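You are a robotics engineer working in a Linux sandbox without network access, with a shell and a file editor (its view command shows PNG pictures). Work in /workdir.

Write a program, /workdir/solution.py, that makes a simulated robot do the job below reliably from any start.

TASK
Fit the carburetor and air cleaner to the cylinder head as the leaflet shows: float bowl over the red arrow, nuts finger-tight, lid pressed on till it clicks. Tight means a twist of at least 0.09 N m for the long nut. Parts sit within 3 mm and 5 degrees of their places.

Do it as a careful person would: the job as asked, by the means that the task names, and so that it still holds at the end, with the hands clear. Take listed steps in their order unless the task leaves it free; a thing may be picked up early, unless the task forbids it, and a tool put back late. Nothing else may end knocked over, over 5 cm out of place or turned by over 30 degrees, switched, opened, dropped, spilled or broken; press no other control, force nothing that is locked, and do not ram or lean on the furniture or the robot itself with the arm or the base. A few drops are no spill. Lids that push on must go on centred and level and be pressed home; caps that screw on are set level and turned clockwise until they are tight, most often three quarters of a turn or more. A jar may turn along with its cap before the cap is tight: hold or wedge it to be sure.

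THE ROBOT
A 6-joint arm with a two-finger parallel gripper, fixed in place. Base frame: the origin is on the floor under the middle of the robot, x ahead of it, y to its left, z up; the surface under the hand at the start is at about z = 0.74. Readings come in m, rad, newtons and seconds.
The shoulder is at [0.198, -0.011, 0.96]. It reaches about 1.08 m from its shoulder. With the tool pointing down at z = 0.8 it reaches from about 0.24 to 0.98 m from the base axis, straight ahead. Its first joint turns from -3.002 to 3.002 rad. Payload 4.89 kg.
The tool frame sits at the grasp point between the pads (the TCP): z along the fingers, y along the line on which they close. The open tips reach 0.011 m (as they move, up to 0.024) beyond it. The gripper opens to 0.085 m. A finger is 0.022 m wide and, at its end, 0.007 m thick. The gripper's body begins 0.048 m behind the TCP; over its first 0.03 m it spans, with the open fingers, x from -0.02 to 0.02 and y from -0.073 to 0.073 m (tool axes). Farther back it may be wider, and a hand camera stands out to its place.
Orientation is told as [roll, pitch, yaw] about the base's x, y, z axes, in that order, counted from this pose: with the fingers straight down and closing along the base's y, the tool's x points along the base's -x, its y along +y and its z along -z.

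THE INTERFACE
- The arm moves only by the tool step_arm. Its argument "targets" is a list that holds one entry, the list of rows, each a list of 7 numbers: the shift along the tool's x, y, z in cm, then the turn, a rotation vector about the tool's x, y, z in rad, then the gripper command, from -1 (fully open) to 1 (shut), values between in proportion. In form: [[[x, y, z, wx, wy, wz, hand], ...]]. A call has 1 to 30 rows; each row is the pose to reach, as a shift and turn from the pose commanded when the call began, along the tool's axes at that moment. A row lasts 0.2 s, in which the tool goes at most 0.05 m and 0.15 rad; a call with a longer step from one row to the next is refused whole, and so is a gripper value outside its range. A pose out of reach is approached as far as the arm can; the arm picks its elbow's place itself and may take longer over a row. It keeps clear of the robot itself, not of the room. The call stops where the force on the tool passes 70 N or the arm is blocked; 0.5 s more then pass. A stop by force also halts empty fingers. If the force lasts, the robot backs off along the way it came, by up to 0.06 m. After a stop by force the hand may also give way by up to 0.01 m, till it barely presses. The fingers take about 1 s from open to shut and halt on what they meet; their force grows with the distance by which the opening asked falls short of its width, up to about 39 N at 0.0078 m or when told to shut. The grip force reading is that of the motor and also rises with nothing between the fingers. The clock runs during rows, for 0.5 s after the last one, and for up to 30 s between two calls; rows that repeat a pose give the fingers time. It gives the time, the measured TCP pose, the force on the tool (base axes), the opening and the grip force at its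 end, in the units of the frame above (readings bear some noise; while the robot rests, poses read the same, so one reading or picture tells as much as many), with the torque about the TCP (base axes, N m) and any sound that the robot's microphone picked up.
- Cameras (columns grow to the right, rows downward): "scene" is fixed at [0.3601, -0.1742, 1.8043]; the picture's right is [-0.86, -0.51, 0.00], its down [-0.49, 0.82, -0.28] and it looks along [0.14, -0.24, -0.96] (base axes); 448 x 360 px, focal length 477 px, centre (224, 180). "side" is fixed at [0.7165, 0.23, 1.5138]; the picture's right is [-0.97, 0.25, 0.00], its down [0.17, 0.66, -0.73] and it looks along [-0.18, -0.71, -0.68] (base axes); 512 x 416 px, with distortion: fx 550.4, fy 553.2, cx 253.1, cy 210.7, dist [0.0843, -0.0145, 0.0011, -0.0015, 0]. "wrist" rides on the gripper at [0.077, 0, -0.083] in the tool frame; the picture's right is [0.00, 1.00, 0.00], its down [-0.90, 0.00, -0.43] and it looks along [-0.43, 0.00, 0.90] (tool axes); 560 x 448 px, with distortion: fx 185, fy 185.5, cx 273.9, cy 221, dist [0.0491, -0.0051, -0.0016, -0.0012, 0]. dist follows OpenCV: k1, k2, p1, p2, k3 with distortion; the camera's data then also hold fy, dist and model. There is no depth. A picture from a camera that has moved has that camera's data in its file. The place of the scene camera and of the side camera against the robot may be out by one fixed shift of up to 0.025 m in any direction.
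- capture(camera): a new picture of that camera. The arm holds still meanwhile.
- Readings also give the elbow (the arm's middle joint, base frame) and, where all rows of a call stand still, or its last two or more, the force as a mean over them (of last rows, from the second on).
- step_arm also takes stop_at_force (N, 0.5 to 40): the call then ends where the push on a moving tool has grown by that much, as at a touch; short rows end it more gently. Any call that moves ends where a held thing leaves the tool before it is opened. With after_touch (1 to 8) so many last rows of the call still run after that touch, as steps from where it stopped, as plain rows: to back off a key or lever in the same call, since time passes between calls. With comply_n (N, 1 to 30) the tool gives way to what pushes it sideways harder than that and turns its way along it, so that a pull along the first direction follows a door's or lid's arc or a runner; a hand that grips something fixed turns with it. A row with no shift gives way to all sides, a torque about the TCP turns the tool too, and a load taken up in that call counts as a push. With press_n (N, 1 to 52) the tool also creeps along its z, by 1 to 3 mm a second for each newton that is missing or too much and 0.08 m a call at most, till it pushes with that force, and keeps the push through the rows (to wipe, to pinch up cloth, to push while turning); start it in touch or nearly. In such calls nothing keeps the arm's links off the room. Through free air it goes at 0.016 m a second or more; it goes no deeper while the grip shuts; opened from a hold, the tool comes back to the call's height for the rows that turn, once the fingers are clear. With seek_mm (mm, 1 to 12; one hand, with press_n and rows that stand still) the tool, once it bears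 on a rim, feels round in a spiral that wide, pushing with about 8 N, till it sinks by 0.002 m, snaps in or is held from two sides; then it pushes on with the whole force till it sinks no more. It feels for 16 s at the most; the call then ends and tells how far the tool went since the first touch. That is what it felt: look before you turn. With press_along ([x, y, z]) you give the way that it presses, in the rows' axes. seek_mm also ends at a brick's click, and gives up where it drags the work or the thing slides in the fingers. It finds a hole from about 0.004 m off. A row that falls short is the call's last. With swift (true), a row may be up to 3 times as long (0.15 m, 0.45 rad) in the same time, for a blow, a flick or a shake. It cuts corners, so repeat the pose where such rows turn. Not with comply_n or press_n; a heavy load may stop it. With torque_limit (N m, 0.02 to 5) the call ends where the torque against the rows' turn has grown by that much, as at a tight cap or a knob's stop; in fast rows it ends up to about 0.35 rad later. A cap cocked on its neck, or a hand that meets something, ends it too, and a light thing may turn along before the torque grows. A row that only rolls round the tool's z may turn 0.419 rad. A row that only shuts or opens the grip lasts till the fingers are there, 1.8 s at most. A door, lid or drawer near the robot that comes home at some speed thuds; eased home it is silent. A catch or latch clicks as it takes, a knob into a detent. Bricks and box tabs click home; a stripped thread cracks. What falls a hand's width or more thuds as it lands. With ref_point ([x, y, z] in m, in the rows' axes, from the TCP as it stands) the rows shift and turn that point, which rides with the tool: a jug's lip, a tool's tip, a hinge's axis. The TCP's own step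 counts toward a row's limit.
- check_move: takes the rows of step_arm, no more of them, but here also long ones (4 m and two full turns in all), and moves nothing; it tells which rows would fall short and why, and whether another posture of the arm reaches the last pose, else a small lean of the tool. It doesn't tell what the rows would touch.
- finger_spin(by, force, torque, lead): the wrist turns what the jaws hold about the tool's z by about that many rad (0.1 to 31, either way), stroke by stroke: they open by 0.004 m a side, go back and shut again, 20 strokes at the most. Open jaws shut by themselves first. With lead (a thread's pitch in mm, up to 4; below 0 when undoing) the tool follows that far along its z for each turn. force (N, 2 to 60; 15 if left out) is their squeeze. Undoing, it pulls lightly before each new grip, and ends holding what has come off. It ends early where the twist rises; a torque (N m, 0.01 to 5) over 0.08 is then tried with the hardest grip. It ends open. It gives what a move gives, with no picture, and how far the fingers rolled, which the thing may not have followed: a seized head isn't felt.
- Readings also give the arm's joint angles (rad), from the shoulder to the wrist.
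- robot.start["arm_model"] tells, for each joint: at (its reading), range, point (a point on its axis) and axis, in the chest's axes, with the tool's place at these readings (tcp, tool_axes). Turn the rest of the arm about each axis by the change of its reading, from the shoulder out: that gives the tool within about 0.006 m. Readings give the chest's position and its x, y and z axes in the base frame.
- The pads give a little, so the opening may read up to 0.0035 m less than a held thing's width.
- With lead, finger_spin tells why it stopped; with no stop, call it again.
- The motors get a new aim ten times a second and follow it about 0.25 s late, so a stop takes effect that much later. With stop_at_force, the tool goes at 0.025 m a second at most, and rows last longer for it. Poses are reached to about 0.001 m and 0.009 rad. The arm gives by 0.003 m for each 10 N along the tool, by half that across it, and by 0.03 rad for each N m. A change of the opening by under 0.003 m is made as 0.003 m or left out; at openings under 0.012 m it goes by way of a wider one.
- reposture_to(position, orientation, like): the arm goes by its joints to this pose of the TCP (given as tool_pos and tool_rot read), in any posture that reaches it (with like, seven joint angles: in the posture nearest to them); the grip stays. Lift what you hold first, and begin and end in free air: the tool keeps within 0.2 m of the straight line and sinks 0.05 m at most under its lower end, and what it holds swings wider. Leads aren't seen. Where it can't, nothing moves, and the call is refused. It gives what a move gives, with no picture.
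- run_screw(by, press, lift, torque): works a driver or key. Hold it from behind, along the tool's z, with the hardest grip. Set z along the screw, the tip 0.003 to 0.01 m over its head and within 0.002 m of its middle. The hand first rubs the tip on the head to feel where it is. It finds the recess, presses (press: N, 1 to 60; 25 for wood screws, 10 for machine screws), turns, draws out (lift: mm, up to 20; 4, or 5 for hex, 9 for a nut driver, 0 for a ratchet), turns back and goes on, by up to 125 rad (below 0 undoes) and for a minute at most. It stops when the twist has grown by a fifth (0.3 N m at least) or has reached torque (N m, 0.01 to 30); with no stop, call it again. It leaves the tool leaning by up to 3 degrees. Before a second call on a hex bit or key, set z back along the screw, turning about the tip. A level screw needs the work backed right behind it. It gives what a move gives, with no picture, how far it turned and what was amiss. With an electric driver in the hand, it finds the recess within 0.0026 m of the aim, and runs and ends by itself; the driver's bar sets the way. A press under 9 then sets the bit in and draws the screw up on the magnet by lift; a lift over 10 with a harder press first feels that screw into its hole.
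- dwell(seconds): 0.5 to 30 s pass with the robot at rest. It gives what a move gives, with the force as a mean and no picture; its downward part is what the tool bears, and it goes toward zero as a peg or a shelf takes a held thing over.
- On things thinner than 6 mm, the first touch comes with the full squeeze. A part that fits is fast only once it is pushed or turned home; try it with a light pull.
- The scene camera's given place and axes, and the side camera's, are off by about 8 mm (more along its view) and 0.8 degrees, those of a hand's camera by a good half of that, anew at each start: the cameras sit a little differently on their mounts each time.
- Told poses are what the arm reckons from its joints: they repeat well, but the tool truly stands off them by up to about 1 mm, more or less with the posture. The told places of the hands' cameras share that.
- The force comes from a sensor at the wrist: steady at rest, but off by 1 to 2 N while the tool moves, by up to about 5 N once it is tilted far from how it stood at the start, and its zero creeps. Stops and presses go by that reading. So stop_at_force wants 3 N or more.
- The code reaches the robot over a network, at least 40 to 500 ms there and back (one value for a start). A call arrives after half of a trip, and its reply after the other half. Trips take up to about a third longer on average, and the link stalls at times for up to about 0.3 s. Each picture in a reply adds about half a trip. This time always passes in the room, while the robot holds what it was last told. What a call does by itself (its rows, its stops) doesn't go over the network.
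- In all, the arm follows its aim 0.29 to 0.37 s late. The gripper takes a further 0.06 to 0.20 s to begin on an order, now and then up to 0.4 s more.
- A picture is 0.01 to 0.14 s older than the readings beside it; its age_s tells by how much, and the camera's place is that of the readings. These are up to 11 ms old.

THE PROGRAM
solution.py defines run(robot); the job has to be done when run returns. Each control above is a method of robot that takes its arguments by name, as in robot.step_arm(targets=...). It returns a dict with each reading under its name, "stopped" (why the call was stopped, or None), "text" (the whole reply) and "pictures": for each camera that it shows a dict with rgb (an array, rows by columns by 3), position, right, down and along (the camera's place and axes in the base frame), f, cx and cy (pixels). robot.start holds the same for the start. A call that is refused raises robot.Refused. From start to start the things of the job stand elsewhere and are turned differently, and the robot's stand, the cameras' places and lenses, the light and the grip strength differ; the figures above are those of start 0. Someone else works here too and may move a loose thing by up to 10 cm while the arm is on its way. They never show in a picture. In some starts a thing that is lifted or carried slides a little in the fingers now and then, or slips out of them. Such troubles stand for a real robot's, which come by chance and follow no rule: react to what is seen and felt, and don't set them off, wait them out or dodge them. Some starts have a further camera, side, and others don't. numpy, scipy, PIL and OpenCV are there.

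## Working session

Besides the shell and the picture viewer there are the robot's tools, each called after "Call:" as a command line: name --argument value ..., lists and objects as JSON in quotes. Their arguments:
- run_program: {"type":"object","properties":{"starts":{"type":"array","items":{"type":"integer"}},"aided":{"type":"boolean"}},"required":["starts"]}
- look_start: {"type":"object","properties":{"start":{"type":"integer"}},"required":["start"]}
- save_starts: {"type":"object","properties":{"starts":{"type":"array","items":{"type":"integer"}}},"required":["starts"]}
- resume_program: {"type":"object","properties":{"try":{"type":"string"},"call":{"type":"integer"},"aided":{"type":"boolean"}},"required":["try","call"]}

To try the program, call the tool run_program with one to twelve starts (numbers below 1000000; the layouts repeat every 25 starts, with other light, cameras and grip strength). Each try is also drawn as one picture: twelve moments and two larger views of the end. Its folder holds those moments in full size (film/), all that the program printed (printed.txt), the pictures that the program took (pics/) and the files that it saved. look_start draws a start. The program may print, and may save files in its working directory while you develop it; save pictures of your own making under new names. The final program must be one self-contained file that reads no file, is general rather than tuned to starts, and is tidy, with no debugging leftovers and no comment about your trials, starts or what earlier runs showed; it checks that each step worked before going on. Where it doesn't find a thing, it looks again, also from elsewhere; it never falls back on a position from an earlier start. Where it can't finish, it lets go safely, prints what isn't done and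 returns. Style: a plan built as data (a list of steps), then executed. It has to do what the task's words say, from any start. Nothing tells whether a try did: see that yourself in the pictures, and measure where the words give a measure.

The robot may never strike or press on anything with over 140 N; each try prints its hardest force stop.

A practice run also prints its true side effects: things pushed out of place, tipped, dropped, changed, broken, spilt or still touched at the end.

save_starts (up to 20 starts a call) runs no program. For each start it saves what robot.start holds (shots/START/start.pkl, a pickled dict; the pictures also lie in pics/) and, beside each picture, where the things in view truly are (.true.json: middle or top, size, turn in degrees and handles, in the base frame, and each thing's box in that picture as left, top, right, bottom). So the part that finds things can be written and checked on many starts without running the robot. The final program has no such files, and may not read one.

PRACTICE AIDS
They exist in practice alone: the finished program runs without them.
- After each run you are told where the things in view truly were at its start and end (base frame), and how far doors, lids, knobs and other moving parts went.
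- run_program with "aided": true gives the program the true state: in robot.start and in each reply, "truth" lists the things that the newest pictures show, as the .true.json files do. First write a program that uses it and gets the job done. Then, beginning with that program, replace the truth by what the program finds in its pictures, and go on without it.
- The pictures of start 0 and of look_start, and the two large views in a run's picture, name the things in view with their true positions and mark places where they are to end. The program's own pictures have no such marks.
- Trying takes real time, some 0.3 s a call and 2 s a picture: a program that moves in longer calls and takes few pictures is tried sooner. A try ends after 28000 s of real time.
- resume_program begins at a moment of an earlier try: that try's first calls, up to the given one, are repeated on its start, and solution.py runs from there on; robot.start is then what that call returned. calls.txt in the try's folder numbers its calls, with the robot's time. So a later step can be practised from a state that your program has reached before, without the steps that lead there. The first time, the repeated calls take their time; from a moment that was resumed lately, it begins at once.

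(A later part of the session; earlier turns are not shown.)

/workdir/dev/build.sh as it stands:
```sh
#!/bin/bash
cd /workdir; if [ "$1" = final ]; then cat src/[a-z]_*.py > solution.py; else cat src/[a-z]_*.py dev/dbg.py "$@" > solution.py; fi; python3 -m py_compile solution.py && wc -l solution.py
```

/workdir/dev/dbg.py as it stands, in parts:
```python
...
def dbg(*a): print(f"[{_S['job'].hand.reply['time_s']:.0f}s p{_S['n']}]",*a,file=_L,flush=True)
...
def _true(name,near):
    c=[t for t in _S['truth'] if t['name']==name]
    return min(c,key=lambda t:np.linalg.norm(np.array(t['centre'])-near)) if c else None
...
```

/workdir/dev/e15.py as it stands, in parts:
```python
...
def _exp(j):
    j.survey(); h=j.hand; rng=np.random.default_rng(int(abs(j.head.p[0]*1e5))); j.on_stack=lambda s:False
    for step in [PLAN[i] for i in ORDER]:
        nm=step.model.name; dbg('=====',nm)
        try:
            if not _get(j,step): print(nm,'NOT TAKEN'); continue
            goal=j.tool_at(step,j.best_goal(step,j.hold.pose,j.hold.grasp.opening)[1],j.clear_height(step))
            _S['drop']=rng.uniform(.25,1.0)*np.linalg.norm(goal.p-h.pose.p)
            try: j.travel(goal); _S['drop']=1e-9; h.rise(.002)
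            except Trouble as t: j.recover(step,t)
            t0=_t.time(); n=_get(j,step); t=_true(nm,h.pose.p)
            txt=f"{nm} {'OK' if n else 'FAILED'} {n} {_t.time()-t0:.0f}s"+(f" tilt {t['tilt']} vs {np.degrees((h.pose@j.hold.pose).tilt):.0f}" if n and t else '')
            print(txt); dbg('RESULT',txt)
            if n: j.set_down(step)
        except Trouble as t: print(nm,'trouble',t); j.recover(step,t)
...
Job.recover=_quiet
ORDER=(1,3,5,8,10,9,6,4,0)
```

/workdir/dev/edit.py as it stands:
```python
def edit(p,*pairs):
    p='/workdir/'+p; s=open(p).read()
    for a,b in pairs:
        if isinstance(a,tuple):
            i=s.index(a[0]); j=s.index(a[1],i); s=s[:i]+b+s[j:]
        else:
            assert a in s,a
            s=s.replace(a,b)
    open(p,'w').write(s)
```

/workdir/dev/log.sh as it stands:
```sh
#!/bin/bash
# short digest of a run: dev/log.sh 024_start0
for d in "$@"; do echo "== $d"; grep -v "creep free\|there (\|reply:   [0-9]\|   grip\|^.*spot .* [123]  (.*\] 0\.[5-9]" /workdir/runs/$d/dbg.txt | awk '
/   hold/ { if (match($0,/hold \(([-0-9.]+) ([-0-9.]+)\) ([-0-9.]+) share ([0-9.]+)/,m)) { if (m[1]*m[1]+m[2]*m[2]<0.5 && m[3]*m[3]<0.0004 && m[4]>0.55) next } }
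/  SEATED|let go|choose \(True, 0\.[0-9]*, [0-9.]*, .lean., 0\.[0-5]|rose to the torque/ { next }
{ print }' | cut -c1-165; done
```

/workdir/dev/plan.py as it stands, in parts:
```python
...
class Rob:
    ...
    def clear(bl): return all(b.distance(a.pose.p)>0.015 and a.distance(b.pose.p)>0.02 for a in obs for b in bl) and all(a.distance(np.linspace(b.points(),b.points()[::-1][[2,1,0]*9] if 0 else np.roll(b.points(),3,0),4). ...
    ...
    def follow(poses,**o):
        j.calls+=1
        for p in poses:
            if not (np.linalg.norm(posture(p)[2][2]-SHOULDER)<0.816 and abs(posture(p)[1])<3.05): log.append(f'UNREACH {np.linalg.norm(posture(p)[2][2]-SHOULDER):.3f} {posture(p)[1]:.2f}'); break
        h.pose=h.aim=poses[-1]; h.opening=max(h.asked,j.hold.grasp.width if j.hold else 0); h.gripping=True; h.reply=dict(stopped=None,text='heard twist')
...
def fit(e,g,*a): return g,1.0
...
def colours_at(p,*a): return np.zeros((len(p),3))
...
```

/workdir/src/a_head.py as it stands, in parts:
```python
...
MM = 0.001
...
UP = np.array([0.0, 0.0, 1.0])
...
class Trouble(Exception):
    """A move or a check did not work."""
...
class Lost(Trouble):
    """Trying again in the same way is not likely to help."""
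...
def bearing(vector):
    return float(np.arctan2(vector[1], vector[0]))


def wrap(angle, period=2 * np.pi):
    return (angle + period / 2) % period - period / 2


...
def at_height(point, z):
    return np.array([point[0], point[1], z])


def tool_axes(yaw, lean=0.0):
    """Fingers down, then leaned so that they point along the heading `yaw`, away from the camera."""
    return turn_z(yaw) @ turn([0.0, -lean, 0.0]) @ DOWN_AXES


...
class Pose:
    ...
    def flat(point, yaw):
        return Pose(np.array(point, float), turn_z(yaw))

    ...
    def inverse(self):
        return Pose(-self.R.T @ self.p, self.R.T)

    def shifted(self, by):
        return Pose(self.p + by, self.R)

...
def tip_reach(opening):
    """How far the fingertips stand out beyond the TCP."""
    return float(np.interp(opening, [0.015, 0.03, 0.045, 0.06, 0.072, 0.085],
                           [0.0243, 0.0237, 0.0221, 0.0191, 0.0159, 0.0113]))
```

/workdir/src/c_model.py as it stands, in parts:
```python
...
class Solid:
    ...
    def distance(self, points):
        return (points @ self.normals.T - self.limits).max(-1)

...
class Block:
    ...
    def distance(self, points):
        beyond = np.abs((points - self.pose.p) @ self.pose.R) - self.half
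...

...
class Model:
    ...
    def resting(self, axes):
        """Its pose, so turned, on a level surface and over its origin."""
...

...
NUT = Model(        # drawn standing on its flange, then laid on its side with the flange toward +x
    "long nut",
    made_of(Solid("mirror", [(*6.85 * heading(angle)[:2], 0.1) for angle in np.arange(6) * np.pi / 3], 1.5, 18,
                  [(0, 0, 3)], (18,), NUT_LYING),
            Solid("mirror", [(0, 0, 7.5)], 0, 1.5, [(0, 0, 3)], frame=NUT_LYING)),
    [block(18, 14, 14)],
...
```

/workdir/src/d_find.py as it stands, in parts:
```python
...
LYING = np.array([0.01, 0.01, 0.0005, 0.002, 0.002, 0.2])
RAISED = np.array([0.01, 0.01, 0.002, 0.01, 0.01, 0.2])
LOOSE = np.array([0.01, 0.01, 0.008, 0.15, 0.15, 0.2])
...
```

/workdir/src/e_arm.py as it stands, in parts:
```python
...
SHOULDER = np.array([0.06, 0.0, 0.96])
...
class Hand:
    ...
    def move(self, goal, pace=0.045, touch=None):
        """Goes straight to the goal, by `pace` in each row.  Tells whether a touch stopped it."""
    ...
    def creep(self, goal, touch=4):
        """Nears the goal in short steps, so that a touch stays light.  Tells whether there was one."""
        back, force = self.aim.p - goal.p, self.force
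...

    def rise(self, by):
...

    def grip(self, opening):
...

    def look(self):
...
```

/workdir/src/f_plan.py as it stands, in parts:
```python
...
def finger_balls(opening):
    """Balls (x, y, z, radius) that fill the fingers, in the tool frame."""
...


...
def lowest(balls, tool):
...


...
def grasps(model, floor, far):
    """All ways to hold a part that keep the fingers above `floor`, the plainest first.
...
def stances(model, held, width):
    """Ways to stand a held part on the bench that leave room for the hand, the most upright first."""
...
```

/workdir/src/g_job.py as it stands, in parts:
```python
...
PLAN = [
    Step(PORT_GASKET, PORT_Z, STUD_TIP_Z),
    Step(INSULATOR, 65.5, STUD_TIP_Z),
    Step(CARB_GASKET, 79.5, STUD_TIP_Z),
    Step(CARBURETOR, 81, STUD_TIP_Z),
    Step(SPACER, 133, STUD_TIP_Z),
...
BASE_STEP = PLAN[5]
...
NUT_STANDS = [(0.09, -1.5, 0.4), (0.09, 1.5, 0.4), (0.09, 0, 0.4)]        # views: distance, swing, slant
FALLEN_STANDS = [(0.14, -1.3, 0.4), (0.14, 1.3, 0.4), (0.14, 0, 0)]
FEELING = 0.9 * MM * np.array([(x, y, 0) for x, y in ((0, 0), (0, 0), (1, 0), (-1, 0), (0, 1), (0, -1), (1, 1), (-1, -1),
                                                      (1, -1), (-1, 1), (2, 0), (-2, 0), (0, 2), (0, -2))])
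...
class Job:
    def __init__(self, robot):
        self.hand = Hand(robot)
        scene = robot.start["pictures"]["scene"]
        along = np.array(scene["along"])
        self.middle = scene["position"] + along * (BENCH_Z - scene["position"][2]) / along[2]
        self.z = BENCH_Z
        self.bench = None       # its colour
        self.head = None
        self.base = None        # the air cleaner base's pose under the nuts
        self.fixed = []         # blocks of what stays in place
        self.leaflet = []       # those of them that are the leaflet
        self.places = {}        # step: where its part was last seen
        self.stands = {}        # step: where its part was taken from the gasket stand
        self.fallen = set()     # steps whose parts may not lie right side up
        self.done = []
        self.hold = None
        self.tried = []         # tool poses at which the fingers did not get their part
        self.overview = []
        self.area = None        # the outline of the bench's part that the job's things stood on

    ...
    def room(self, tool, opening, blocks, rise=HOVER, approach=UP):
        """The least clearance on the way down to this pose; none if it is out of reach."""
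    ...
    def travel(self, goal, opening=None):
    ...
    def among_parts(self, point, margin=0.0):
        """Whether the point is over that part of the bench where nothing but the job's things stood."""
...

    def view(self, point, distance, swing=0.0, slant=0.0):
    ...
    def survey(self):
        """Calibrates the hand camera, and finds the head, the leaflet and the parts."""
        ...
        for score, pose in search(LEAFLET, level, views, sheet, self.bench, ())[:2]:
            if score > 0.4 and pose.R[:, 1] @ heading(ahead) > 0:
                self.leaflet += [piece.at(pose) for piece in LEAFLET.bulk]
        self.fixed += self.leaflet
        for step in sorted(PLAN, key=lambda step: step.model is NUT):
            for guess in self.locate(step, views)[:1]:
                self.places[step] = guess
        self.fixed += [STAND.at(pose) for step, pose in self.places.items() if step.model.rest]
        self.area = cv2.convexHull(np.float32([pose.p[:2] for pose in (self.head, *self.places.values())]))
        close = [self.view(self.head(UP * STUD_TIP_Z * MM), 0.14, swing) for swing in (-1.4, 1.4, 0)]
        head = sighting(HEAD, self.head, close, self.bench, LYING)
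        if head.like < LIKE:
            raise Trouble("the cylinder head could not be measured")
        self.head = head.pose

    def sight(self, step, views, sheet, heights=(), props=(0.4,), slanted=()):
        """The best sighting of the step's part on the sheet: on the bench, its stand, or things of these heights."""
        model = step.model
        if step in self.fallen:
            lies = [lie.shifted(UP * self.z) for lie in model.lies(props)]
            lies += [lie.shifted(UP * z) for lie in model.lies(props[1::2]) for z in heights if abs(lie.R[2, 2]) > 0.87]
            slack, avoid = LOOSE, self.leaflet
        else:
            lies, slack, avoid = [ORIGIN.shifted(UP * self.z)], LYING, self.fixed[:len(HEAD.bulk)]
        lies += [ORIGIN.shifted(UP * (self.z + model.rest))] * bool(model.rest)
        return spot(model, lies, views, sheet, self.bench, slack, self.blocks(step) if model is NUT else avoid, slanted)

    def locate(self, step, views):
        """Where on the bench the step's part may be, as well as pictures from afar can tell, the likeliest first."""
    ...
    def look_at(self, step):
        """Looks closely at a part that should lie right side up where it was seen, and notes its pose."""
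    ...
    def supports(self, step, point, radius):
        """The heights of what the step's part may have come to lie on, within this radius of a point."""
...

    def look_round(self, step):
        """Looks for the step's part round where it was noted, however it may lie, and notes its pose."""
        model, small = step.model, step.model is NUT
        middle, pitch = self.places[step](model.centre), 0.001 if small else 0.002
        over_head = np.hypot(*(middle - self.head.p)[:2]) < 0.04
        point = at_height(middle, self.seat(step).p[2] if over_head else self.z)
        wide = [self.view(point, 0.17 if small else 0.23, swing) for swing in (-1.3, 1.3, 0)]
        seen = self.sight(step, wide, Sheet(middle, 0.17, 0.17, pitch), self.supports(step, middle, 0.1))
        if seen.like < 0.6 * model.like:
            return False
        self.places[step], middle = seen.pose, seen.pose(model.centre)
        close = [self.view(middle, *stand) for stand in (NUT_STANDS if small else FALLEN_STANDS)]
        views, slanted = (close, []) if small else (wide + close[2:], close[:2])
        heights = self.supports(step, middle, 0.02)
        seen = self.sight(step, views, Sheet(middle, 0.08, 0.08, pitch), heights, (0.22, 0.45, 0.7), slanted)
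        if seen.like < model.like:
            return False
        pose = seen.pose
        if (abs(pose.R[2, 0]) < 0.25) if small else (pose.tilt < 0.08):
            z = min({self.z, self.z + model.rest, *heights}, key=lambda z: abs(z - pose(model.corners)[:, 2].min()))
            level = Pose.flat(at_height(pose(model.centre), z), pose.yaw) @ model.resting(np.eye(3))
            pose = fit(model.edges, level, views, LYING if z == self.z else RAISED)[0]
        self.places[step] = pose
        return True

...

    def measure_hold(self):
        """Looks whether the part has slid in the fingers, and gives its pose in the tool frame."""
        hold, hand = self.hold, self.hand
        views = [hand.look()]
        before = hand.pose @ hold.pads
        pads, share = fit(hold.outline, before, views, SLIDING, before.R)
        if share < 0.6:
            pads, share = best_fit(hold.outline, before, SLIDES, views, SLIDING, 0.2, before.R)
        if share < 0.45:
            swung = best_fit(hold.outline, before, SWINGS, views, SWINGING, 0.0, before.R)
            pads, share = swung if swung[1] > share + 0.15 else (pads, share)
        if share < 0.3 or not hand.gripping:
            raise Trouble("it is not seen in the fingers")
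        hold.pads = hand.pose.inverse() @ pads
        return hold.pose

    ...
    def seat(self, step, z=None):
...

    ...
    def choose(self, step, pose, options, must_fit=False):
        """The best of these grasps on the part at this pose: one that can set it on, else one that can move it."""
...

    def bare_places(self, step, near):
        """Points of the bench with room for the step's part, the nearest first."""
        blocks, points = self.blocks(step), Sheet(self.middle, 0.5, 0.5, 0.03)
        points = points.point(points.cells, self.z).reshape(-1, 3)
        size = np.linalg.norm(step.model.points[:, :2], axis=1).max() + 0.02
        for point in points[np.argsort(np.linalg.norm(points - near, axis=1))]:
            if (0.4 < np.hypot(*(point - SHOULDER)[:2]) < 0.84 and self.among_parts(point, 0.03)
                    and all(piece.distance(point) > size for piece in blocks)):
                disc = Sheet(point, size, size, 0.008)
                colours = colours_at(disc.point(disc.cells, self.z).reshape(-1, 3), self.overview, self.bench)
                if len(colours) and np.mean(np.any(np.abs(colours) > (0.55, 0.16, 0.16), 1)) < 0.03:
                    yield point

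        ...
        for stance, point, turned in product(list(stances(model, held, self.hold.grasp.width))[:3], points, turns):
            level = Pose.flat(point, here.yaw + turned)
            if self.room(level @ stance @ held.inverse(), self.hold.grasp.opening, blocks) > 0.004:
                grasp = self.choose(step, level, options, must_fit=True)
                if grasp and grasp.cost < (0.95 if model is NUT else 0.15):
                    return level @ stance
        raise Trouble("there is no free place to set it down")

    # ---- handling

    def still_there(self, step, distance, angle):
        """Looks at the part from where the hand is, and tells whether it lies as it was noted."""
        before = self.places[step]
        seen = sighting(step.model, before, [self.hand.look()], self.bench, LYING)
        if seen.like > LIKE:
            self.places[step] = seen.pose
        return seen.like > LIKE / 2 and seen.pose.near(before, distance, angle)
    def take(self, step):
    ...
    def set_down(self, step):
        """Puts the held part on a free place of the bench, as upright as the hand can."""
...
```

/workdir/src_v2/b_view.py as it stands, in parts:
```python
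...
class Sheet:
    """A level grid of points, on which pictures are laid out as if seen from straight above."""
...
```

```bash
cd /workdir && rm -rf src_v3 && cp -r src src_v3 && python3 - <<'E'
exec(open('dev/edit.py').read())
edit('src/g_job.py',
("            slack, avoid = LOOSE, self.leaflet\n","            slack, avoid = LOOSE, self.leaflet + self.fixed[1:4]       # it may lie on the head's plate, not in its body\n"),
(("    def look_round(self, step):","    def measure_hold"),'''    def look_round(self, step, guess):
        """Looks for the step's part round this pose, however it may lie.  Gives its likeness and its pose."""
        model, small = step.model, step.model is NUT
        self.places[step] = guess
        middle, pitch = guess(model.centre), 0.001 if small else 0.002
        over_head = np.hypot(*(middle - self.head.p)[:2]) < 0.04
        point = at_height(middle, self.seat(step).p[2] if over_head else self.z)
        wide = [self.view(point, 0.17 if small else 0.23, swing) for swing in (-1.3, 1.3, 0)]
        seen = self.sight(step, wide, Sheet(middle, 0.17, 0.17, pitch), self.supports(step, middle, 0.1))
        if seen.like < 0.6 * model.like:
            return 0.0, guess
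        self.places[step], middle = seen.pose, seen.pose(model.centre)
        close = [self.view(middle, *stand) for stand in (NUT_STANDS if small else FALLEN_STANDS)]
        views, slanted = (close, []) if small else (wide + close[2:], close[:2])
        heights = self.supports(step, middle, 0.02)
        seen = self.sight(step, views, Sheet(middle, 0.08, 0.08, pitch), heights, (0.22, 0.45, 0.7), slanted)
        pose = seen.pose
        if (abs(pose.R[2, 0]) < 0.25) if small else (pose.tilt < 0.08):
            z = min({self.z, self.z + model.rest, *heights}, key=lambda z: abs(z - pose(model.corners)[:, 2].min()))
            level = Pose.flat(at_height(pose(model.centre), z), pose.yaw) @ model.resting(np.eye(3))
            pose = fit(model.edges, level, views, LYING if z == self.z else RAISED)[0]
        return seen.like, pose

    def find(self, step):
        """Looks where the part was last seen, then round about, then all over the bench."""
        with suppress(Trouble):
            if step in self.places and step not in self.fallen and self.look_at(step):
                return
        self.fallen.add(step)
        like, pose = 0.0, self.places.get(step)
        guesses, sure = [pose] * bool(pose), step.model.like + 0.14
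        for sweep in (None, *SWEEPS):
            for guess in self.locate(step, self.sweep(*sweep)) if sweep else guesses:
                with suppress(Trouble):
                    if like < sure:
                        like, pose = max((like, pose), self.look_round(step, guess), key=lambda entry: entry[0])
            if like > (step.model.like if sweep else sure):
                self.places[step] = pose
                return
        raise Lost("it was not found")

'''),
("FEELING = 0.9","SWEEPS = [(radius, z, np.arange(-0.54, 0.55, 0.18), swing)                # rows of views over the whole bench\n          for radius, z, swing in ((0.68, 1.0, 0.0), (0.48, 0.98, 0.0), (0.62, 1.04, 1.2))]\nFEELING = 0.9"),
(("    def bare_places","    # ---- handling"),'''    def bare_places(self, step, near, margin):
        """Points of the bench with room for the step's part, the nearest first."""
        blocks, points = self.blocks(step), Sheet(self.middle, 0.5, 0.5, 0.02)
        points = points.point(points.cells, self.z).reshape(-1, 3)
        size = np.linalg.norm(step.model.points[:, :2], axis=1).max() + margin
        for point in points[np.argsort(np.linalg.norm(points - near, axis=1))]:
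            if (0.4 < np.hypot(*(point - SHOULDER)[:2]) < 0.84 and self.among_parts(point, 0.03)
                    and all(piece.distance(point) > size for piece in blocks)):
                disc = Sheet(point, size, size, 0.008)
                disc = disc.point(disc.cells, self.z).reshape(-1, 3)
                unknown = np.all([piece.distance(disc) > 0.025 for piece in self.first_blocks], 0)
                colours = colours_at(disc[unknown], self.overview, self.bench) if unknown.any() else disc[:0]
                if np.sum(np.any(np.abs(colours) > (0.55, 0.16, 0.16), 1)) < 0.03 * len(disc):
                    yield point

    def free_place(self, step, held):
        """A pose in which the held part can be set down, and from which it can be taken well."""
        model, here, blocks = step.model, self.hand.pose @ held, self.blocks(step)
        if step in self.stands and self.room(self.stands[step] @ held.inverse(), self.hold.grasp.opening, blocks) > 0:
            return self.stands[step]
        options, turns = grasps(model, 0.0006, False), sorted(np.arange(-6, 6) * np.pi / 6, key=abs)
        for margin, dearest in ((0.02, 0.95 if model is NUT else 0.15), (0.005, np.inf), (-0.02, np.inf)):
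            points = list(self.bare_places(step, here.p, margin))
            for stance, point, turned in product(list(stances(model, held, self.hold.grasp.width))[:3], points, turns):
                level = Pose.flat(point, here.yaw + turned)
                if (all(piece.distance(level(model.points)).min() > 0.01 for piece in blocks)
                        and self.room(level @ stance @ held.inverse(), self.hold.grasp.opening, blocks) > 0.004):
                    grasp = self.choose(step, level, options, must_fit=True)
                    if grasp and grasp.cost < dearest:
                        return level @ stance
        raise Trouble("there is no free place to set it down")

'''),
("        self.area = cv2.convexHull(","        self.first_blocks = self.blocks()\n        self.area = cv2.convexHull("),
("        self.overview = []\n","        self.overview = []      # the first pictures of the bench\n        self.first_blocks = []  # the job's things as they stand in these\n"),
)
edit('dev/e15.py',("j.on_stack=lambda s:False","j.on_stack=lambda s:False; j.base=j.seat(BASE_STEP)"),("ORDER=(1,3,5,8,10,9,6,4,0)","ORDER=(8,10,9,6,4,0)"))
E
dev/build.sh dev/e15.py; cat dev/plan.py | head -40
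```

```text
1890 solution.py
exec(open('/workdir/dev/lib.py').read())
HEADS=pickle.load(open('/workdir/dev/heads.pkl','rb'))
OFFS={'insulator block':(0,12),'carburetor':(2.5,-11.2)}
class Rob:
    def __init__(s,k): s.start=pickle.load(open(f'/workdir/shots/{k}/start.pkl','rb'))
def relayout(j,rng):
    """positions as in another layout, jittered, with new turns, not overlapping"""
    k=int(rng.integers(25)); o,_=make(k); new={}; obs=[b for b in j.fixed]
    def clear(bl): return all(b.distance(a.pose.p)>0.015 and a.distance(b.pose.p)>0.02 for a in obs for b in bl) and all(a.distance(np.linspace(b.points(),b.points()[::-1][[2,1,0]*9] if 0 else np.roll(b.points(),3,0),4).reshape(-1,3)).min()>0.006 for a in obs for b in bl)
    rel={s:o.head.inverse()@p for s,p in o.places.items()}; G=[s for s in PLAN if s.model.rest]
    for s in [PLAN[2]]+[s for s in PLAN if s not in G]:
        for _ in range(300):
            p=j.head@Pose.flat(rel[s].p+[*rng.normal(0,.035,2),0],rel[s].yaw+rng.normal(0,.3) if s in G else rng.uniform(-np.pi,np.pi))
            ps={q:p@rel[s].inverse()@rel[q] for q in G} if s in G else {s:p}
            bl=[b.at(v) for q,v in ps.items() for b in q.model.bulk+([STAND] if q in G else [])]
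            if clear(bl) and all(.33<np.hypot(*v.p[:2])<(1.07 if s not in G else .98) for v in ps.values()): break
        new.update(ps); obs+=bl
    j.places=new
def make(k,seed=0,jit=0.0):
    rng=np.random.default_rng(seed*100+k); j=Job(Rob(k)); h=j.hand; T=truth(k); log=[]
    j.head=Pose.flat(at_height(HEADS[k][0],.74),np.round(HEADS[k][1]/(np.pi/4))*np.pi/4); j.fixed=[b.at(j.head) for b in HEAD.bulk]
    for t in T:
        if t['name']=='carburetor leaflet':
            y=np.radians(t['yaw']); j.fixed+=[b.at(Pose.flat(at_height(t['centre'],.74)-.091*heading(y+np.pi/2),y)) for b in LEAFLET.bulk]; break
    for s in PLAN:
        t=next(t for t in T if t['name']==s.model.name); T.remove(t)
        y=np.radians(t['yaw']) if s.model is not NUT else rng.uniform(-np.pi,np.pi); o=OFFS.get(s.model.name,(0,0))
        j.places[s]=Pose.flat(at_height(t['centre'],.74+s.model.rest)-turn_z(y)@[o[0]*MM,o[1]*MM,0],y)
    if seed>=10: relayout(j,rng)
    j.fixed+=[STAND.at(p) for s,p in j.places.items() if s.model.rest]
    j.area=cv2.convexHull(np.float32([p.p[:2] for p in (j.head,*j.places.values())]))
    j.calls=0
    def follow(poses,**o):
        j.calls+=1
        for p in poses:
            if not (np.linalg.norm(posture(p)[2][2]-SHOULDER)<0.816 and abs(posture(p)[1])<3.05): log.append(f'UNREACH {np.linalg.norm(posture(p)[2][2]-SHOULDER):.3f} {posture(p)[1]:.2f}'); break
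        h.pose=h.aim=poses[-1]; h.opening=max(h.asked,j.hold.grasp.width if j.hold else 0); h.gripping=True; h.reply=dict(stopped=None,text='heard twist')
    h.follow=follow; h.look=lambda:None; h.order=lambda *a,**k:None
    j.still_there=lambda *a:True; j.measure_hold=lambda:j.hold.pose
    def find(step): j.view(at_height(j.places[step].p,j.z),0.15,0)
```

Call:
run_program --starts '[14,15]' --aided true

```text
start 14: the program ran to its end; ended at 1901 s after 851 calls; force stops 0; side effects: none; picture: runs/039_start14/film.png
truly, at the start (base frame, m): port gasket middle [0.771, 0.48, 0.755], turned -114.0 degrees; insulator block middle [0.587, 0.471, 0.747], turned -44.0 degrees; carburetor gasket middle [0.83, 0.453, 0.755], turned -114.0 degrees; carburetor middle [0.844, 0.238, 0.766], turned -50.0 degrees; spacer plate middle [0.889, 0.426, 0.756], turned -114.0 degrees; air cleaner base middle [0.595, 0.19, 0.746], turned -82.0 degrees; pleated filter middle [0.84, -0.158, 0.754], turned 172.0 degrees; foam pad middle [0.799, 0.065, 0.744], turned 156.0 degrees; long nut middle [0.784, -0.037, 0.747], turned -106.0 degrees; long nut middle [0.654, 0.069, 0.747], turned -157.0 degrees; air cleaner lid middle [0.593, -0.087, 0.761], turned -175.0 degrees
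truly, at the end (base frame, m): port gasket middle [0.695, 0.412, 0.744], turned -107.0 degrees; insulator block middle [0.587, 0.471, 0.747], turned -44.0 degrees; carburetor gasket middle [0.83, 0.453, 0.755], turned -114.0 degrees; carburetor middle [0.844, 0.238, 0.766], turned -50.0 degrees; spacer plate middle [0.681, 0.433, 0.742], turned -135.0 degrees; air cleaner base middle [0.59, 0.19, 0.746], turned -83.0 degrees; pleated filter middle [0.562, 0.033, 0.754], turned -109.0 degrees; foam pad middle [0.782, 0.132, 0.744], turned -177.0 degrees; long nut middle [0.701, 0.172, 0.747], turned 79.0 degrees; long nut middle [0.654, 0.069, 0.747], turned -157.0 degrees; air cleaner lid middle [0.682, -0.028, 0.761], turned -88.0 degrees; gasket stand middle [0.83, 0.453, 0.747], turned -114.0 degrees; hub cap middle [0.79, 0.795, 0.754], turned -90.0 degrees; carburetor leaflet middle [1.062, 0.213, 0.873], turned -91.0 degrees; axle nut middle [0.695, 0.825, 0.746], turned -78.0 degrees
pleated filter OK 1 77s tilt 0 vs 0
air cleaner lid OK 2 200s tilt 0 vs 0
foam pad OK 1 53s tilt 0 vs 0
long nut OK 2 188s tilt 95 vs 0
spacer plate OK 5 252s tilt 0 vs 0
port gasket FAILED 0 406s

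start 15: the program ran to its end; ended at 1870 s after 749 calls; force stops 0; side effects: none; picture: runs/039_start15/film.png
truly, at the start (base frame, m): port gasket middle [0.701, -0.355, 0.755], turned -153.0 degrees; insulator block middle [0.577, -0.29, 0.747], turned -17.0 degrees; carburetor gasket middle [0.73, -0.412, 0.755], turned -153.0 degrees; carburetor middle [0.518, -0.647, 0.766], turned 30.0 degrees; spacer plate middle [0.759, -0.47, 0.756], turned -153.0 degrees; air cleaner base middle [0.328, -0.644, 0.746], turned 12.0 degrees; pleated filter middle [0.415, -0.328, 0.754], turned -167.0 degrees; foam pad middle [0.505, -0.886, 0.744], turned 97.0 degrees; long nut middle [0.481, -0.573, 0.747], turned 134.0 degrees; long nut middle [0.357, -0.773, 0.747], turned -164.0 degrees; air cleaner lid middle [0.216, -0.823, 0.761], turned -65.0 degrees
truly, at the end (base frame, m): port gasket middle [0.6, -0.375, 0.741], turned -149.0 degrees; insulator block middle [0.577, -0.29, 0.747], turned -17.0 degrees; carburetor gasket middle [0.73, -0.412, 0.755], turned -153.0 degrees; carburetor middle [0.518, -0.647, 0.766], turned 30.0 degrees; spacer plate middle [0.759, -0.469, 0.756], turned -153.0 degrees; air cleaner base middle [0.328, -0.644, 0.746], turned 12.0 degrees; pleated filter middle [0.421, -0.355, 0.754], turned 76.0 degrees; foam pad middle [0.363, -0.515, 0.744], turned 8.0 degrees; long nut middle [0.484, -0.535, 0.749], turned -180.0 degrees; long nut middle [0.357, -0.773, 0.747], turned -164.0 degrees; air cleaner lid middle [0.222, -0.775, 0.761], turned -64.0 degrees; gasket stand middle [0.73, -0.412, 0.747], turned -153.0 degrees; carburetor leaflet middle [0.748, -0.695, 0.873], turned -139.0 degrees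; hub cap middle [0.944, -0.173, 0.754], turned -135.0 degrees
pleated filter OK 2 169s tilt 0 vs 0
air cleaner lid OK 1 84s tilt 1 vs 0
foam pad OK 2 130s tilt 180 vs 0
long nut FAILED 0 141s
spacer plate OK 1 45s tilt 180 vs 0
port gasket FAILED 0 490s
```

```bash
cd /workdir && dev/log.sh 039_start14 | awk '/===== spacer/,0' | head -150; dev/log.sh 039_start15 | awk '/===== long nut/,0' | head -120
```

```text
[894s p92] ===== spacer plate
[926s p97] !! TROUBLE move DROPPED
[926s p97]   recover spacer plate held (814.3 378.0 877.3)
[952s p100] spot spacer plate 3 FALLEN (820.9 403.8 741.6) [-1 0 -135] 0.98 w25.4 /6.6 3s TRUE (821 404 742) y-134 t0
[979s p103] spot spacer plate 4 FALLEN (820.9 403.6 740.7) [0 0 -134] 0.89 w32.5 /15.6 5s TRUE (821 404 742) y-134 t0
[979s p103]   choose (False, 2.39, 0.0338, 'lean', 0.14)
[999s p105]     reply: stopped in row 3: the held thing left the to   (813.9 396.2 766.7) [0.7, -0.1, 1.5] 0.03
[1002s p105] !! TROUBLE take the fingers missed it
[1002s p105]   recover spacer plate  (813.9 396.2 766.6)
[1018s p108] spot spacer plate 3 FALLEN (822.0 404.1 742.4) [-1 0 -135] 0.98 w25.3 /3.4 3s TRUE (823 404 742) y-135 t0
[1045s p111] spot spacer plate 4 FALLEN (822.1 404.0 740.3) [0 -0 45] 0.87 w32.0 /15.8 5s TRUE (823 404 742) y-135 t0
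[1045s p111]   choose (False, 2.59, 0.0338, 'lean', 0.14)
[1074s p113] !! TROUBLE take the fingers missed it
[1074s p113]   recover spacer plate  (814.8 397.2 765.6)
[1090s p116] spot spacer plate 3 FALLEN (822.4 404.2 741.6) [0 0 -135] 0.98 w25.4 /3.8 3s TRUE (823 405 742) y-135 t0
[1117s p119] spot spacer plate 4 FALLEN (822.3 404.3 740.5) [0 -0 45] 0.89 w32.6 /14.2 5s TRUE (823 405 742) y-135 t0
[1117s p119]   choose (False, 2.66, 0.0338, 'lean', 0.0)
[1141s p122]   free place (681.7 431.5 740.9) rv(0.000 0.000 0.791)
[1154s p122]     reply: stopped in row 2: touch as was asked; the co   (-132.2 -33.1 0.5) [-0.3, 0.3, 0.5] 0.0331
[1154s p122]     creep TOUCH (-132.2 -33.1 0.5) 0.2 0.2 0.7
[1172s p125] spot spacer plate 3 FALLEN (681.3 431.7 742.2) [1 1 45] 0.98 w25.3 /5.4 3s TRUE (682 432 742) y-135 t0
[1198s p128] spot spacer plate 4 FALLEN (681.4 431.7 740.3) [0 -0 45] 0.88 w32.2 /15.3 5s TRUE (682 432 742) y-135 t0
[1218s p130]     reply: stopped in row 3: the held thing left the to   (681.6 432.5 763.9) [-0.2, 0.3, -0.2] 0.0552
[1221s p130] !! TROUBLE take the fingers missed it
[1221s p130]   recover spacer plate  (681.6 432.5 764.1)
[1235s p133] spot spacer plate 3 FALLEN (678.4 428.3 742.0) [2 -1 -135] 0.98 w25.3 /5.4 3s TRUE (679 429 742) y-135 t0
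[1261s p136] spot spacer plate 4 FALLEN (678.5 428.3 740.2) [0 -0 46] 0.89 w32.8 /14.1 5s TRUE (679 429 742) y-135 t0
[1285s p140] RESULT spacer plate OK 5 252s tilt 0 vs 0
[1285s p140]   free place (681.7 431.5 740.7) rv(0.000 0.000 0.791)
[1294s p140]     creep TOUCH (-131.8 -33.2 0.2) -0.1 0.2 2.2
[1298s p140] ===== port gasket
[1328s p145] !! TROUBLE move DROPPED
[1328s p145]   recover port gasket held (683.3 352.6 888.5)
[1354s p148] spot port gasket 3 FALLEN (685.2 416.6 745.1) [7 -5 66] 0.94 w24.3 /5.0 3s TRUE (686 417 744) y-114 t10
[1380s p151] spot port gasket 4 FALLEN (685.4 416.4 744.9) [7 -6 66] 0.92 w33.6 /18.8 7s TRUE (686 417 744) y-114 t10
[1380s p151]   choose (False, 2.42, 0.0364, 'lean', 0.13) RESCUE (2.2 -0.0 22.4) slope 0.13
[1404s p153] !! TROUBLE take the fingers missed it
[1404s p153]   recover port gasket  (687.5 414.8 767.6)
[1421s p156] spot port gasket 3 FALLEN (687.4 414.4 744.6) [4 -5 72] 0.92 w23.8 /9.9 4s TRUE (688 415 744) y-108 t8
[1445s p159] spot port gasket 4 FALLEN (687.3 414.2 744.5) [-6 6 -108] 0.92 w33.8 /19.8 6s TRUE (688 415 744) y-108 t8
[1445s p159]   choose (False, 2.51, 0.0364, 'lean', 0.1) RESCUE (-2.2 0.0 22.4) slope 0.1
[1469s p161] !! TROUBLE take the fingers missed it
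[1469s p161]   recover port gasket  (689.1 413.6 766.9)
[1486s p164] spot port gasket 3 FALLEN (688.6 413.9 744.8) [5 -5 74] 0.93 w24.2 /9.6 3s TRUE (689 414 744) y-106 t8
[1510s p167] spot port gasket 4 FALLEN (688.6 413.7 744.1) [-4 6 -106] 0.93 w33.9 /19.7 6s TRUE (689 414 744) y-106 t8
[1510s p167]   choose (False, 2.69, 0.0364, 'lean', 0.07) RESCUE (-2.1 -0.0 22.4) slope -0.07
[1536s p169] !! TROUBLE take the fingers missed it
[1536s p169]   recover port gasket  (690.1 413.1 766.6)
[1551s p172] spot port gasket 3 FALLEN (689.4 413.3 744.8) [6 -5 73] 0.93 w24.2 /9.7 3s TRUE (690 414 744) y-107 t8
[1575s p175] spot port gasket 4 FALLEN (689.6 413.2 744.0) [4 -6 73] 0.92 w33.9 /20.1 6s TRUE (690 414 744) y-107 t8
[1575s p175]   choose (False, 2.78, 0.0364, 'lean', 0.06) RESCUE (9.0 -0.0 21.7) slope 0.06
[1600s p177] !! TROUBLE take the fingers missed it
[1600s p177]   recover port gasket  (692.8 419.8 766.7)
[1616s p180] spot port gasket 3 FALLEN (690.6 412.9 745.1) [-6 6 -107] 0.91 w23.6 /9.4 3s TRUE (691 413 744) y-107 t8
[1640s p183] spot port gasket 4 FALLEN (690.6 412.9 744.1) [-4 5 -107] 0.92 w33.9 /19.9 6s TRUE (691 413 744) y-107 t8
[1640s p183]   choose (False, 2.67, 0.0364, 'lean', 0.07) RESCUE (-2.0 0.0 22.4) slope 0.07
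[1664s p185] !! TROUBLE take the fingers missed it
[1664s p185]   recover port gasket  (692.3 412.8 766.5)
[1681s p188] spot port gasket 3 FALLEN (690.9 412.9 744.6) [6 -5 73] 0.91 w23.6 /9.8 3s TRUE (692 413 744) y-108 t8
[1705s p191] spot port gasket 4 FALLEN (690.9 412.8 743.9) [4 -5 73] 0.91 w33.4 /19.3 6s TRUE (692 413 744) y-108 t8
[1705s p191]   choose (False, 2.74, 0.0364, 'lean', 0.08) RESCUE (-5.0 -0.0 23.1) slope 0.08
[1729s p193] !! TROUBLE take the fingers missed it
[1729s p193]   recover port gasket  (690.6 405.9 766.6)
[1745s p196] spot port gasket 3 FALLEN (690.7 412.9 745.3) [-6 5 -107] 0.92 w23.7 /9.5 4s TRUE (691 413 744) y-108 t8
[1769s p199] spot port gasket 4 FALLEN (690.8 412.9 744.0) [5 -5 72] 0.91 w33.2 /18.7 6s TRUE (691 413 744) y-108 t8
[1769s p199]   choose (False, 2.7, 0.0364, 'lean', 0.16) RESCUE (-2.0 0.0 23.6) slope 0.09
[1794s p201] !! TROUBLE take the fingers missed it
[1794s p201]   recover port gasket  (692.5 408.3 767.6)
[1811s p204] spot port gasket 3 FALLEN (693.1 412.1 744.2) [6 -4 73] 0.91 w23.7 /9.7 4s TRUE (694 413 744) y-108 t8
[1831s p207] spot port gasket 4 FALLEN (693.2 412.0 744.0) [-6 5 -107] 0.92 w33.6 /18.8 7s TRUE (694 413 744) y-108 t8
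[1831s p207]   choose (False, 2.56, 0.0364, 'lean', 0.1) RESCUE (-1.8 0.0 22.4) slope 0.1
[1856s p209] !! TROUBLE take the fingers missed it
[1856s p209]   recover port gasket  (695.0 412.0 766.7)
[1873s p212] spot port gasket 3 FALLEN (693.9 412.0 744.1) [9 -4 73] 0.90 w23.3 /9.3 4s TRUE (695 412 744) y-107 t9
[1892s p215] spot port gasket 4 FALLEN (694.0 411.9 743.7) [7 -4 73] 0.90 w32.9 /18.8 7s TRUE (695 412 744) y-107 t9
[1892s p215] !! TROUBLE grasp_for it cannot be reached
[1892s p215]   recover port gasket  (729.4 435.0 798.2)
[1901s p215] RESULT port gasket FAILED 0 406s
[722s p75] ===== long nut
[754s p78]   choose (True, 1.66, 0.0138, 'lean', 0.92)
[791s p82]     reply:  thud  (40.5 -20.0 148.7) [-0.2, -1.8, 1.2] 0.026
[791s p82] !! TROUBLE move DROPPED
[791s p82]   recover long nut held (483.8 -469.1 909.6)
[826s p85] spot long nut 3 FALLEN (476.8 -536.5 749.4) [-171 86 -169] 0.61 w13.6 /13.5 18s TRUE (484 -535 749) y-180 t0
[858s p88] spot long nut 3 FALLEN (480.1 -542.5 750.2) [-165 83 -106] 0.73 w16.3 /16.0 15s TRUE (484 -535 749) y-180 t0
[858s p88]   choose (False, 4.91, 0.014, 'lean', 0.28) RESCUE (-17.7 -0.0 -8.2) slope 0.03
[883s p89]    NOT THERE (481.2 -542.6 750.2) rv(-1.009 1.455 0.846) 0.65 TRUE (484 -535 749) y-180 t0
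[883s p89] !! TROUBLE take it is no longer where it was seen
[883s p89]   recover long nut  (475.2 -546.8 814.1)
[903s p92] spot long nut 3 FALLEN (480.5 -542.6 749.3) [-179 85 -116] 0.64 w14.3 /14.2 18s TRUE (484 -535 749) y-180 t0
[933s p95] spot long nut 3 FALLEN (476.9 -536.8 749.4) [-129 84 -131] 0.69 w15.4 /15.2 15s TRUE (484 -535 749) y-180 t0
[933s p95] !! TROUBLE grasp_for it cannot be reached
[933s p95]   recover long nut  (513.7 -574.4 830.9)
[951s p95] RESULT long nut FAILED 0 141s
[951s p95] ===== spacer plate
[982s p100] !! TROUBLE move DROPPED
[982s p100]   recover spacer plate held (593.2 -465.7 911.7)
[1005s p103] spot spacer plate 3 FALLEN (679.8 -490.4 741.8) [-3 1 -129] 0.92 w23.8 /4.5 3s TRUE (680 -489 742) y-130 t180
[1035s p106] spot spacer plate 4 FALLEN (680.0 -490.6 741.4) [2 0 50] 0.85 w31.3 /14.4 5s TRUE (680 -489 742) y-130 t180
[1056s p110] RESULT spacer plate OK 1 45s tilt 180 vs 0
[1056s p110]   free place (759.0 -471.8 753.8) rv(-0.000 -0.000 0.466)
[1070s p110]     reply: stopped in row 2: touch as was asked; the co   (-154.7 154.5 13.4) [0.7, -0.4, 1.3] 0.0588
[1070s p110]     creep TOUCH (-154.7 154.5 13.4) 0.1 -0.4 0.6
[1075s p110] ===== port gasket
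[1108s p115]     reply:  thud  (-53.0 -31.4 156.6) [1.3, -0.7, -0.4] 0.0779
[1108s p115] !! TROUBLE move DROPPED
[1108s p115]   recover port gasket held (555.8 -412.3 910.3)
[1137s p118] spot port gasket 3 FALLEN (599.6 -377.5 741.4) [0 -1 -145] 0.87 w22.7 /3.7 3s TRUE (600 -376 741) y-145 t0
[1165s p121] spot port gasket 4 FALLEN (599.6 -377.5 741.4) [-1 -1 -145] 0.85 w31.1 /13.5 5s TRUE (600 -376 741) y-145 t0
[1165s p121]   choose (True, 1.06, 0.0364, 'lean', 0.0)
[1191s p123] !! TROUBLE take the fingers missed it
[1191s p123]   recover port gasket  (599.7 -377.8 764.2)
[1210s p126] spot port gasket 3 FALLEN (597.2 -373.7 740.2) [2 0 -145] 0.90 w23.3  3s TRUE (598 -373 741) y-145 t0
[1240s p129] spot port gasket 4 FALLEN (597.0 -373.6 741.1) [-1 0 -145] 0.85 w31.2 /16.4 5s TRUE (598 -373 741) y-145 t0
[1240s p129]   choose (True, 1.06, 0.0364, 'lean', 0.0)
[1267s p131] !! TROUBLE take the fingers missed it
[1267s p131]   recover port gasket  (597.8 -373.9 763.6)
[1286s p134] spot port gasket 3 FALLEN (596.1 -371.7 740.6) [2 0 -145] 0.90 w23.4  3s TRUE (597 -371 741) y-145 t0
[1317s p137] spot port gasket 4 FALLEN (596.0 -371.8 740.9) [-1 -0 -145] 0.85 w31.3 /16.4 6s TRUE (597 -371 741) y-145 t0
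[1317s p137]   choose (True, 1.06, 0.0364, 'lean', 0.0)
[1344s p139] !! TROUBLE take the fingers missed it
[1344s p139]   recover port gasket  (595.2 -371.4 762.8)
[1361s p142] spot port gasket 3 FALLEN (596.0 -371.6 740.7) [1 0 -145] 0.91 w23.5  4s TRUE (597 -371 741) y-145 t0
[1392s p145] spot port gasket 4 FALLEN (595.9 -371.6 741.0) [-1 1 35] 0.86 w31.7 /16.4 6s TRUE (597 -371 741) y-145 t0
[1392s p145]   choose (True, 1.08, 0.0364, 'lean', 0.13)
[1419s p147] !! TROUBLE take the fingers missed it
[1419s p147]   recover port gasket  (592.8 -373.7 764.9)
[1438s p150] spot port gasket 3 FALLEN (600.1 -377.4 740.1) [0 -0 33] 0.89 w23.1  3s TRUE (601 -376 741) y-147 t0
[1467s p153] spot port gasket 4 FALLEN (599.9 -377.3 740.9) [1 0 33] 0.85 w31.1 /17.5 5s TRUE (601 -376 741) y-147 t0
[1467s p153]   choose (True, 1.06, 0.0364, 'lean', 0.0)
[1495s p155] !! TROUBLE take the fingers missed it
[1495s p155]   recover port gasket  (599.7 -377.2 763.8)
[1511s p158] spot port gasket 3 FALLEN (597.2 -372.5 740.5) [0 -0 -147] 0.91 w23.5 /4.0 3s TRUE (598 -371 741) y-147 t0
[1541s p161] spot port gasket 4 FALLEN (597.1 -372.4 740.8) [-1 0 -147] 0.86 w31.4 /16.2 5s TRUE (598 -371 741) y-147 t0
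[1541s p161]   choose (True, 1.09, 0.0364, 'lean', 0.13)
[1569s p163] !! TROUBLE take the fingers missed it
[1569s p163]   recover port gasket  (599.9 -370.0 763.9)
[1586s p166] spot port gasket 3 FALLEN (598.9 -375.0 740.8) [-1 0 33] 0.91 w23.5 /4.3 3s TRUE (599 -374 741) y-147 t0
[1616s p169] spot port gasket 4 FALLEN (598.9 -375.1 740.9) [0 1 -147] 0.85 w31.3 /15.5 5s TRUE (599 -374 741) y-147 t0
[1616s p169]   choose (True, 1.08, 0.0364, 'lean', 0.13)
[1643s p171] !! TROUBLE take the fingers missed it
[1643s p171]   recover port gasket  (595.2 -377.7 764.8)
[1662s p174] spot port gasket 3 FALLEN (599.3 -375.7 740.8) [-1 0 32] 0.91 w23.5 /4.8 3s TRUE (600 -375 741) y-148 t0
[1691s p177] spot port gasket 4 FALLEN (599.3 -375.6 741.0) [1 0 32] 0.87 w32.0 /16.6 5s TRUE (600 -375 741) y-148 t0
[1691s p177]   choose (True, 1.09, 0.0364, 'lean', 0.13)
[1719s p179] !! TROUBLE take the fingers missed it
[1719s p179]   recover port gasket  (603.2 -373.1 764.7)
[1735s p182] spot port gasket 3 FALLEN (597.3 -372.5 740.7) [1 -0 31] 0.91 w23.5  3s TRUE (598 -371 741) y-149 t0
[1766s p185] spot port gasket 4 FALLEN (597.3 -372.5 740.8) [0 -1 -149] 0.82 w29.9 /17.4 5s TRUE (598 -371 741) y-149 t0
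[1766s p185]   choose (True, 1.05, 0.0364, 'lean', 0.0)
[1792s p187] !! TROUBLE take the fingers missed it
[1792s p187]   recover port gasket  (596.9 -372.2 763.9)
[1811s p190] spot port gasket 3 FALLEN (598.8 -375.3 740.8) [1 -0 -149] 0.90 w23.3 /4.3 4s TRUE (599 -374 741) y-149 t0
[1840s p193] spot port gasket 4 FALLEN (598.7 -375.3 741.0) [1 0 31] 0.85 w31.3 /17.9 5s TRUE (599 -374 741) y-149 t0
[1840s p193]   choose (True, 1.05, 0.0364, 'lean', 0.0)
[1867s p195] !! TROUBLE take the fingers missed it
[1867s p195]   recover port gasket  (599.4 -375.4 764.1)
[1869s p195] RESULT port gasket FAILED 0 490s
```

```bash
cd /workdir && cat > dev/e16.py <<'E'

# ---- experiment: pinch a gasket off the bare bench
def _exp(j):
    j.survey(); h=j.hand; step=PLAN[0]; m=step.model; j.on_stack=lambda s:False
    j.take(step); j.stands.clear(); j.set_down(step); home=j.places[step]
    for across,gap,depth,sq,lean in VARS:
        try:
            j.look_at(step); pose=j.places[step]; t=_true(m.name,pose.p)
            w=(61.4 if across==0 else 36.4)*MM
            yaw=pose.yaw+np.radians(across)+np.pi/2; b=bearing(pose.p-SHOULDER); yaw=b+wrap(yaw-b,np.pi)
            ax=tool_axes(yaw,lean); tool=Pose(at_height(pose.p,j.z)-ax@[np.sign(lean)*0.009,0,tip_reach(w+gap*MM)],ax)
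            j.travel(tool.shifted(UP*0.03),w+gap*MM); h.grip(w+gap*MM); f0=h.force[2]
            h.move(tool.shifted(UP*0.004),0.004,touch=5); tch=h.creep(tool.shifted(-UP*0.004))
            z0=lowest(finger_balls(h.opening),h.pose); f1=h.force[2]
            h.follow([h.aim.shifted(-UP*depth*MM)]*3); f2=h.force[2]
            h.grip(w-sq*MM); f3=h.force[2]; o1,g1=h.opening,h.reply['finger_force']
            try: h.rise(0.02)
            except Trouble as e: pass
            h.look(); t2=_true(m.name,pose.p)
            dbg('VAR',(across,gap,depth,sq,lean),'touch',tch,f'{(z0-j.z)*1000:.1f} F {f1-f0:.1f} {f2-f0:.1f} {f3-f0:.1f} open {o1*1000:.1f} {g1:.1f} -> {h.opening*1000:.1f} {h.reply["finger_force"]:.1f} z',t2 and (t2['centre'][2],t2['tilt']))
            h.move(h.aim.shifted(-UP*0.018),0.004,touch=5); h.grip(w+0.012); h.rise(0.04)
        except Trouble as e: dbg('VAR',(across,gap,depth,sq,lean),e); h.rise(0.04)
Job.run=_exp
VARS=[(a,6,d,s,0) for a in (90,0) for d,s in ((-1,4),(0,4),(1.5,4),(-1,1.5),(0,1.5),(1.5,1.5),(0,2.5),(4,2.5))]+[(90,6,0,2,0.3),(90,6,0,2,0.6),(0,6,0,2,0.3)]
E
dev/build.sh dev/e16.py
```

```text
1869 solution.py
```

Call:
run_program --starts '[15]' --aided true

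```text
start 15: the program ran to its end; ended at 806 s after 388 calls; force stops 0; side effects: none; picture: runs/040_start15/film.png
truly, at the start (base frame, m): port gasket middle [0.701, -0.355, 0.755], turned -153.0 degrees; insulator block middle [0.577, -0.29, 0.747], turned -17.0 degrees; carburetor gasket middle [0.73, -0.412, 0.755], turned -153.0 degrees; carburetor middle [0.518, -0.647, 0.766], turned 30.0 degrees; spacer plate middle [0.759, -0.47, 0.756], turned -153.0 degrees; air cleaner base middle [0.328, -0.644, 0.746], turned 12.0 degrees; pleated filter middle [0.415, -0.328, 0.754], turned -167.0 degrees; foam pad middle [0.505, -0.886, 0.744], turned 97.0 degrees; long nut middle [0.481, -0.573, 0.747], turned 134.0 degrees; long nut middle [0.357, -0.773, 0.747], turned -164.0 degrees; air cleaner lid middle [0.216, -0.823, 0.761], turned -65.0 degrees
truly, at the end (base frame, m): port gasket middle [0.678, -0.503, 0.741], turned -162.0 degrees; insulator block middle [0.577, -0.29, 0.747], turned -17.0 degrees; carburetor gasket middle [0.73, -0.412, 0.755], turned -153.0 degrees; carburetor middle [0.518, -0.647, 0.766], turned 30.0 degrees; spacer plate middle [0.759, -0.47, 0.756], turned -153.0 degrees; air cleaner base middle [0.328, -0.644, 0.746], turned 12.0 degrees; pleated filter middle [0.415, -0.328, 0.754], turned -167.0 degrees; foam pad middle [0.505, -0.886, 0.744], turned 97.0 degrees; long nut middle [0.481, -0.573, 0.747], turned 134.0 degrees; long nut middle [0.357, -0.773, 0.747], turned -164.0 degrees; air cleaner lid middle [0.216, -0.823, 0.761], turned -65.0 degrees; gasket stand middle [0.73, -0.412, 0.747], turned -153.0 degrees; carburetor leaflet middle [0.748, -0.695, 0.873], turned -139.0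 degrees; hank of rope middle [1.103, -0.438, 0.784], turned -129.0 degrees; hub cap middle [0.944, -0.173, 0.754], turned -135.0 degrees
```

```bash
cd /workdir && grep "VAR\|CRASH\|Error" runs/040_start15/dbg.txt
```

```text
[150s p19] VAR (90, 6, -1, 4, 0) touch True 0.3 F 0.2 -0.4 1.8 open 32.3 0.1 -> 31.9 0.0 z (0.741, 0)
[189s p21] VAR (90, 6, 0, 4, 0) touch True 0.2 F 0.4 -0.2 3.7 open 32.8 1.0 -> 32.3 0.1 z (0.741, 0)
[229s p23] VAR (90, 6, 1.5, 4, 0) touch True 0.2 F 3.4 7.8 12.8 open 30.4 4.4 -> 32.8 0.2 z (0.741, 0)
[268s p25] VAR (90, 6, -1, 1.5, 0) touch True 0.2 F 0.4 -0.5 -0.1 open 35.3 0.5 -> 34.9 0.1 z (0.741, 0)
[306s p27] VAR (90, 6, 0, 1.5, 0) touch True 0.1 F 4.2 4.0 1.5 open 34.9 0.2 -> 34.9 0.0 z (0.741, 0)
[347s p29] VAR (90, 6, 1.5, 1.5, 0) touch True 0.1 F 4.1 7.5 10.9 open 36.3 1.2 -> 34.9 0.1 z (0.741, 0)
[386s p31] VAR (90, 6, 0, 2.5, 0) touch True 0.1 F 3.8 4.0 7.4 open 34.9 1.5 -> 34.0 0.1 z (0.741, 0)
[427s p33] VAR (90, 6, 4, 2.5, 0) touch True 0.3 F 0.5 7.2 12.4 open 29.2 3.0 -> 34.0 0.1 z (0.741, 0)
[461s p35] VAR (0, 6, -1, 4, 0) touch True 0.4 F 1.0 0.2 5.1 open 58.0 0.8 -> 57.5 0.2 z (0.741, 0)
[492s p37] VAR (0, 6, 0, 4, 0) touch True 0.1 F 5.5 5.3 12.4 open 55.2 4.7 -> 58.0 0.1 z (0.741, 0)
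[523s p39] VAR (0, 6, 1.5, 4, 0) touch True 0.4 F 4.1 6.9 0.9 open 57.5 0.0 -> 57.5 0.0 z (0.741, 0)
[552s p41] VAR (0, 6, -1, 1.5, 0) touch True 0.4 F 0.5 -0.3 2.5 open 60.5 0.7 -> 60.1 0.0 z (0.741, 0)
[581s p43] VAR (0, 6, 0, 1.5, 0) touch True 0.1 F 0.1 -0.3 3.9 open 61.5 1.0 -> 60.9 0.1 z (0.741, 0)
[611s p45] VAR (0, 6, 1.5, 1.5, 0) touch True 0.5 F 4.5 10.1 2.2 open 60.1 0.2 -> 59.6 0.1 z (0.741, 0)
[644s p47] VAR (0, 6, 0, 2.5, 0) touch True 0.2 F 4.1 4.2 1.8 open 56.1 2.0 -> 59.6 0.1 z (0.741, 0)
[683s p49] VAR (0, 6, 4, 2.5, 0) touch True 0.2 F 0.5 6.7 13.6 open 58.4 4.4 -> 59.6 0.1 z (0.741, 0)
[720s p51] VAR (90, 6, 0, 2, 0.3) touch True 1.4 F 2.8 2.9 3.9 open 34.9 1.4 -> 34.0 0.1 z (0.741, 0)
[759s p53] VAR (90, 6, 0, 2, 0.6) touch True 1.9 F 0.7 -0.1 2.6 open 34.4 0.8 -> 34.4 0.1 z (0.741, 0)
[798s p55] VAR (0, 6, 0, 2, 0.3) touch True 1.5 F 2.2 2.6 6.3 open 57.5 6.1 -> 59.6 0.0 z (0.741, 0)
```

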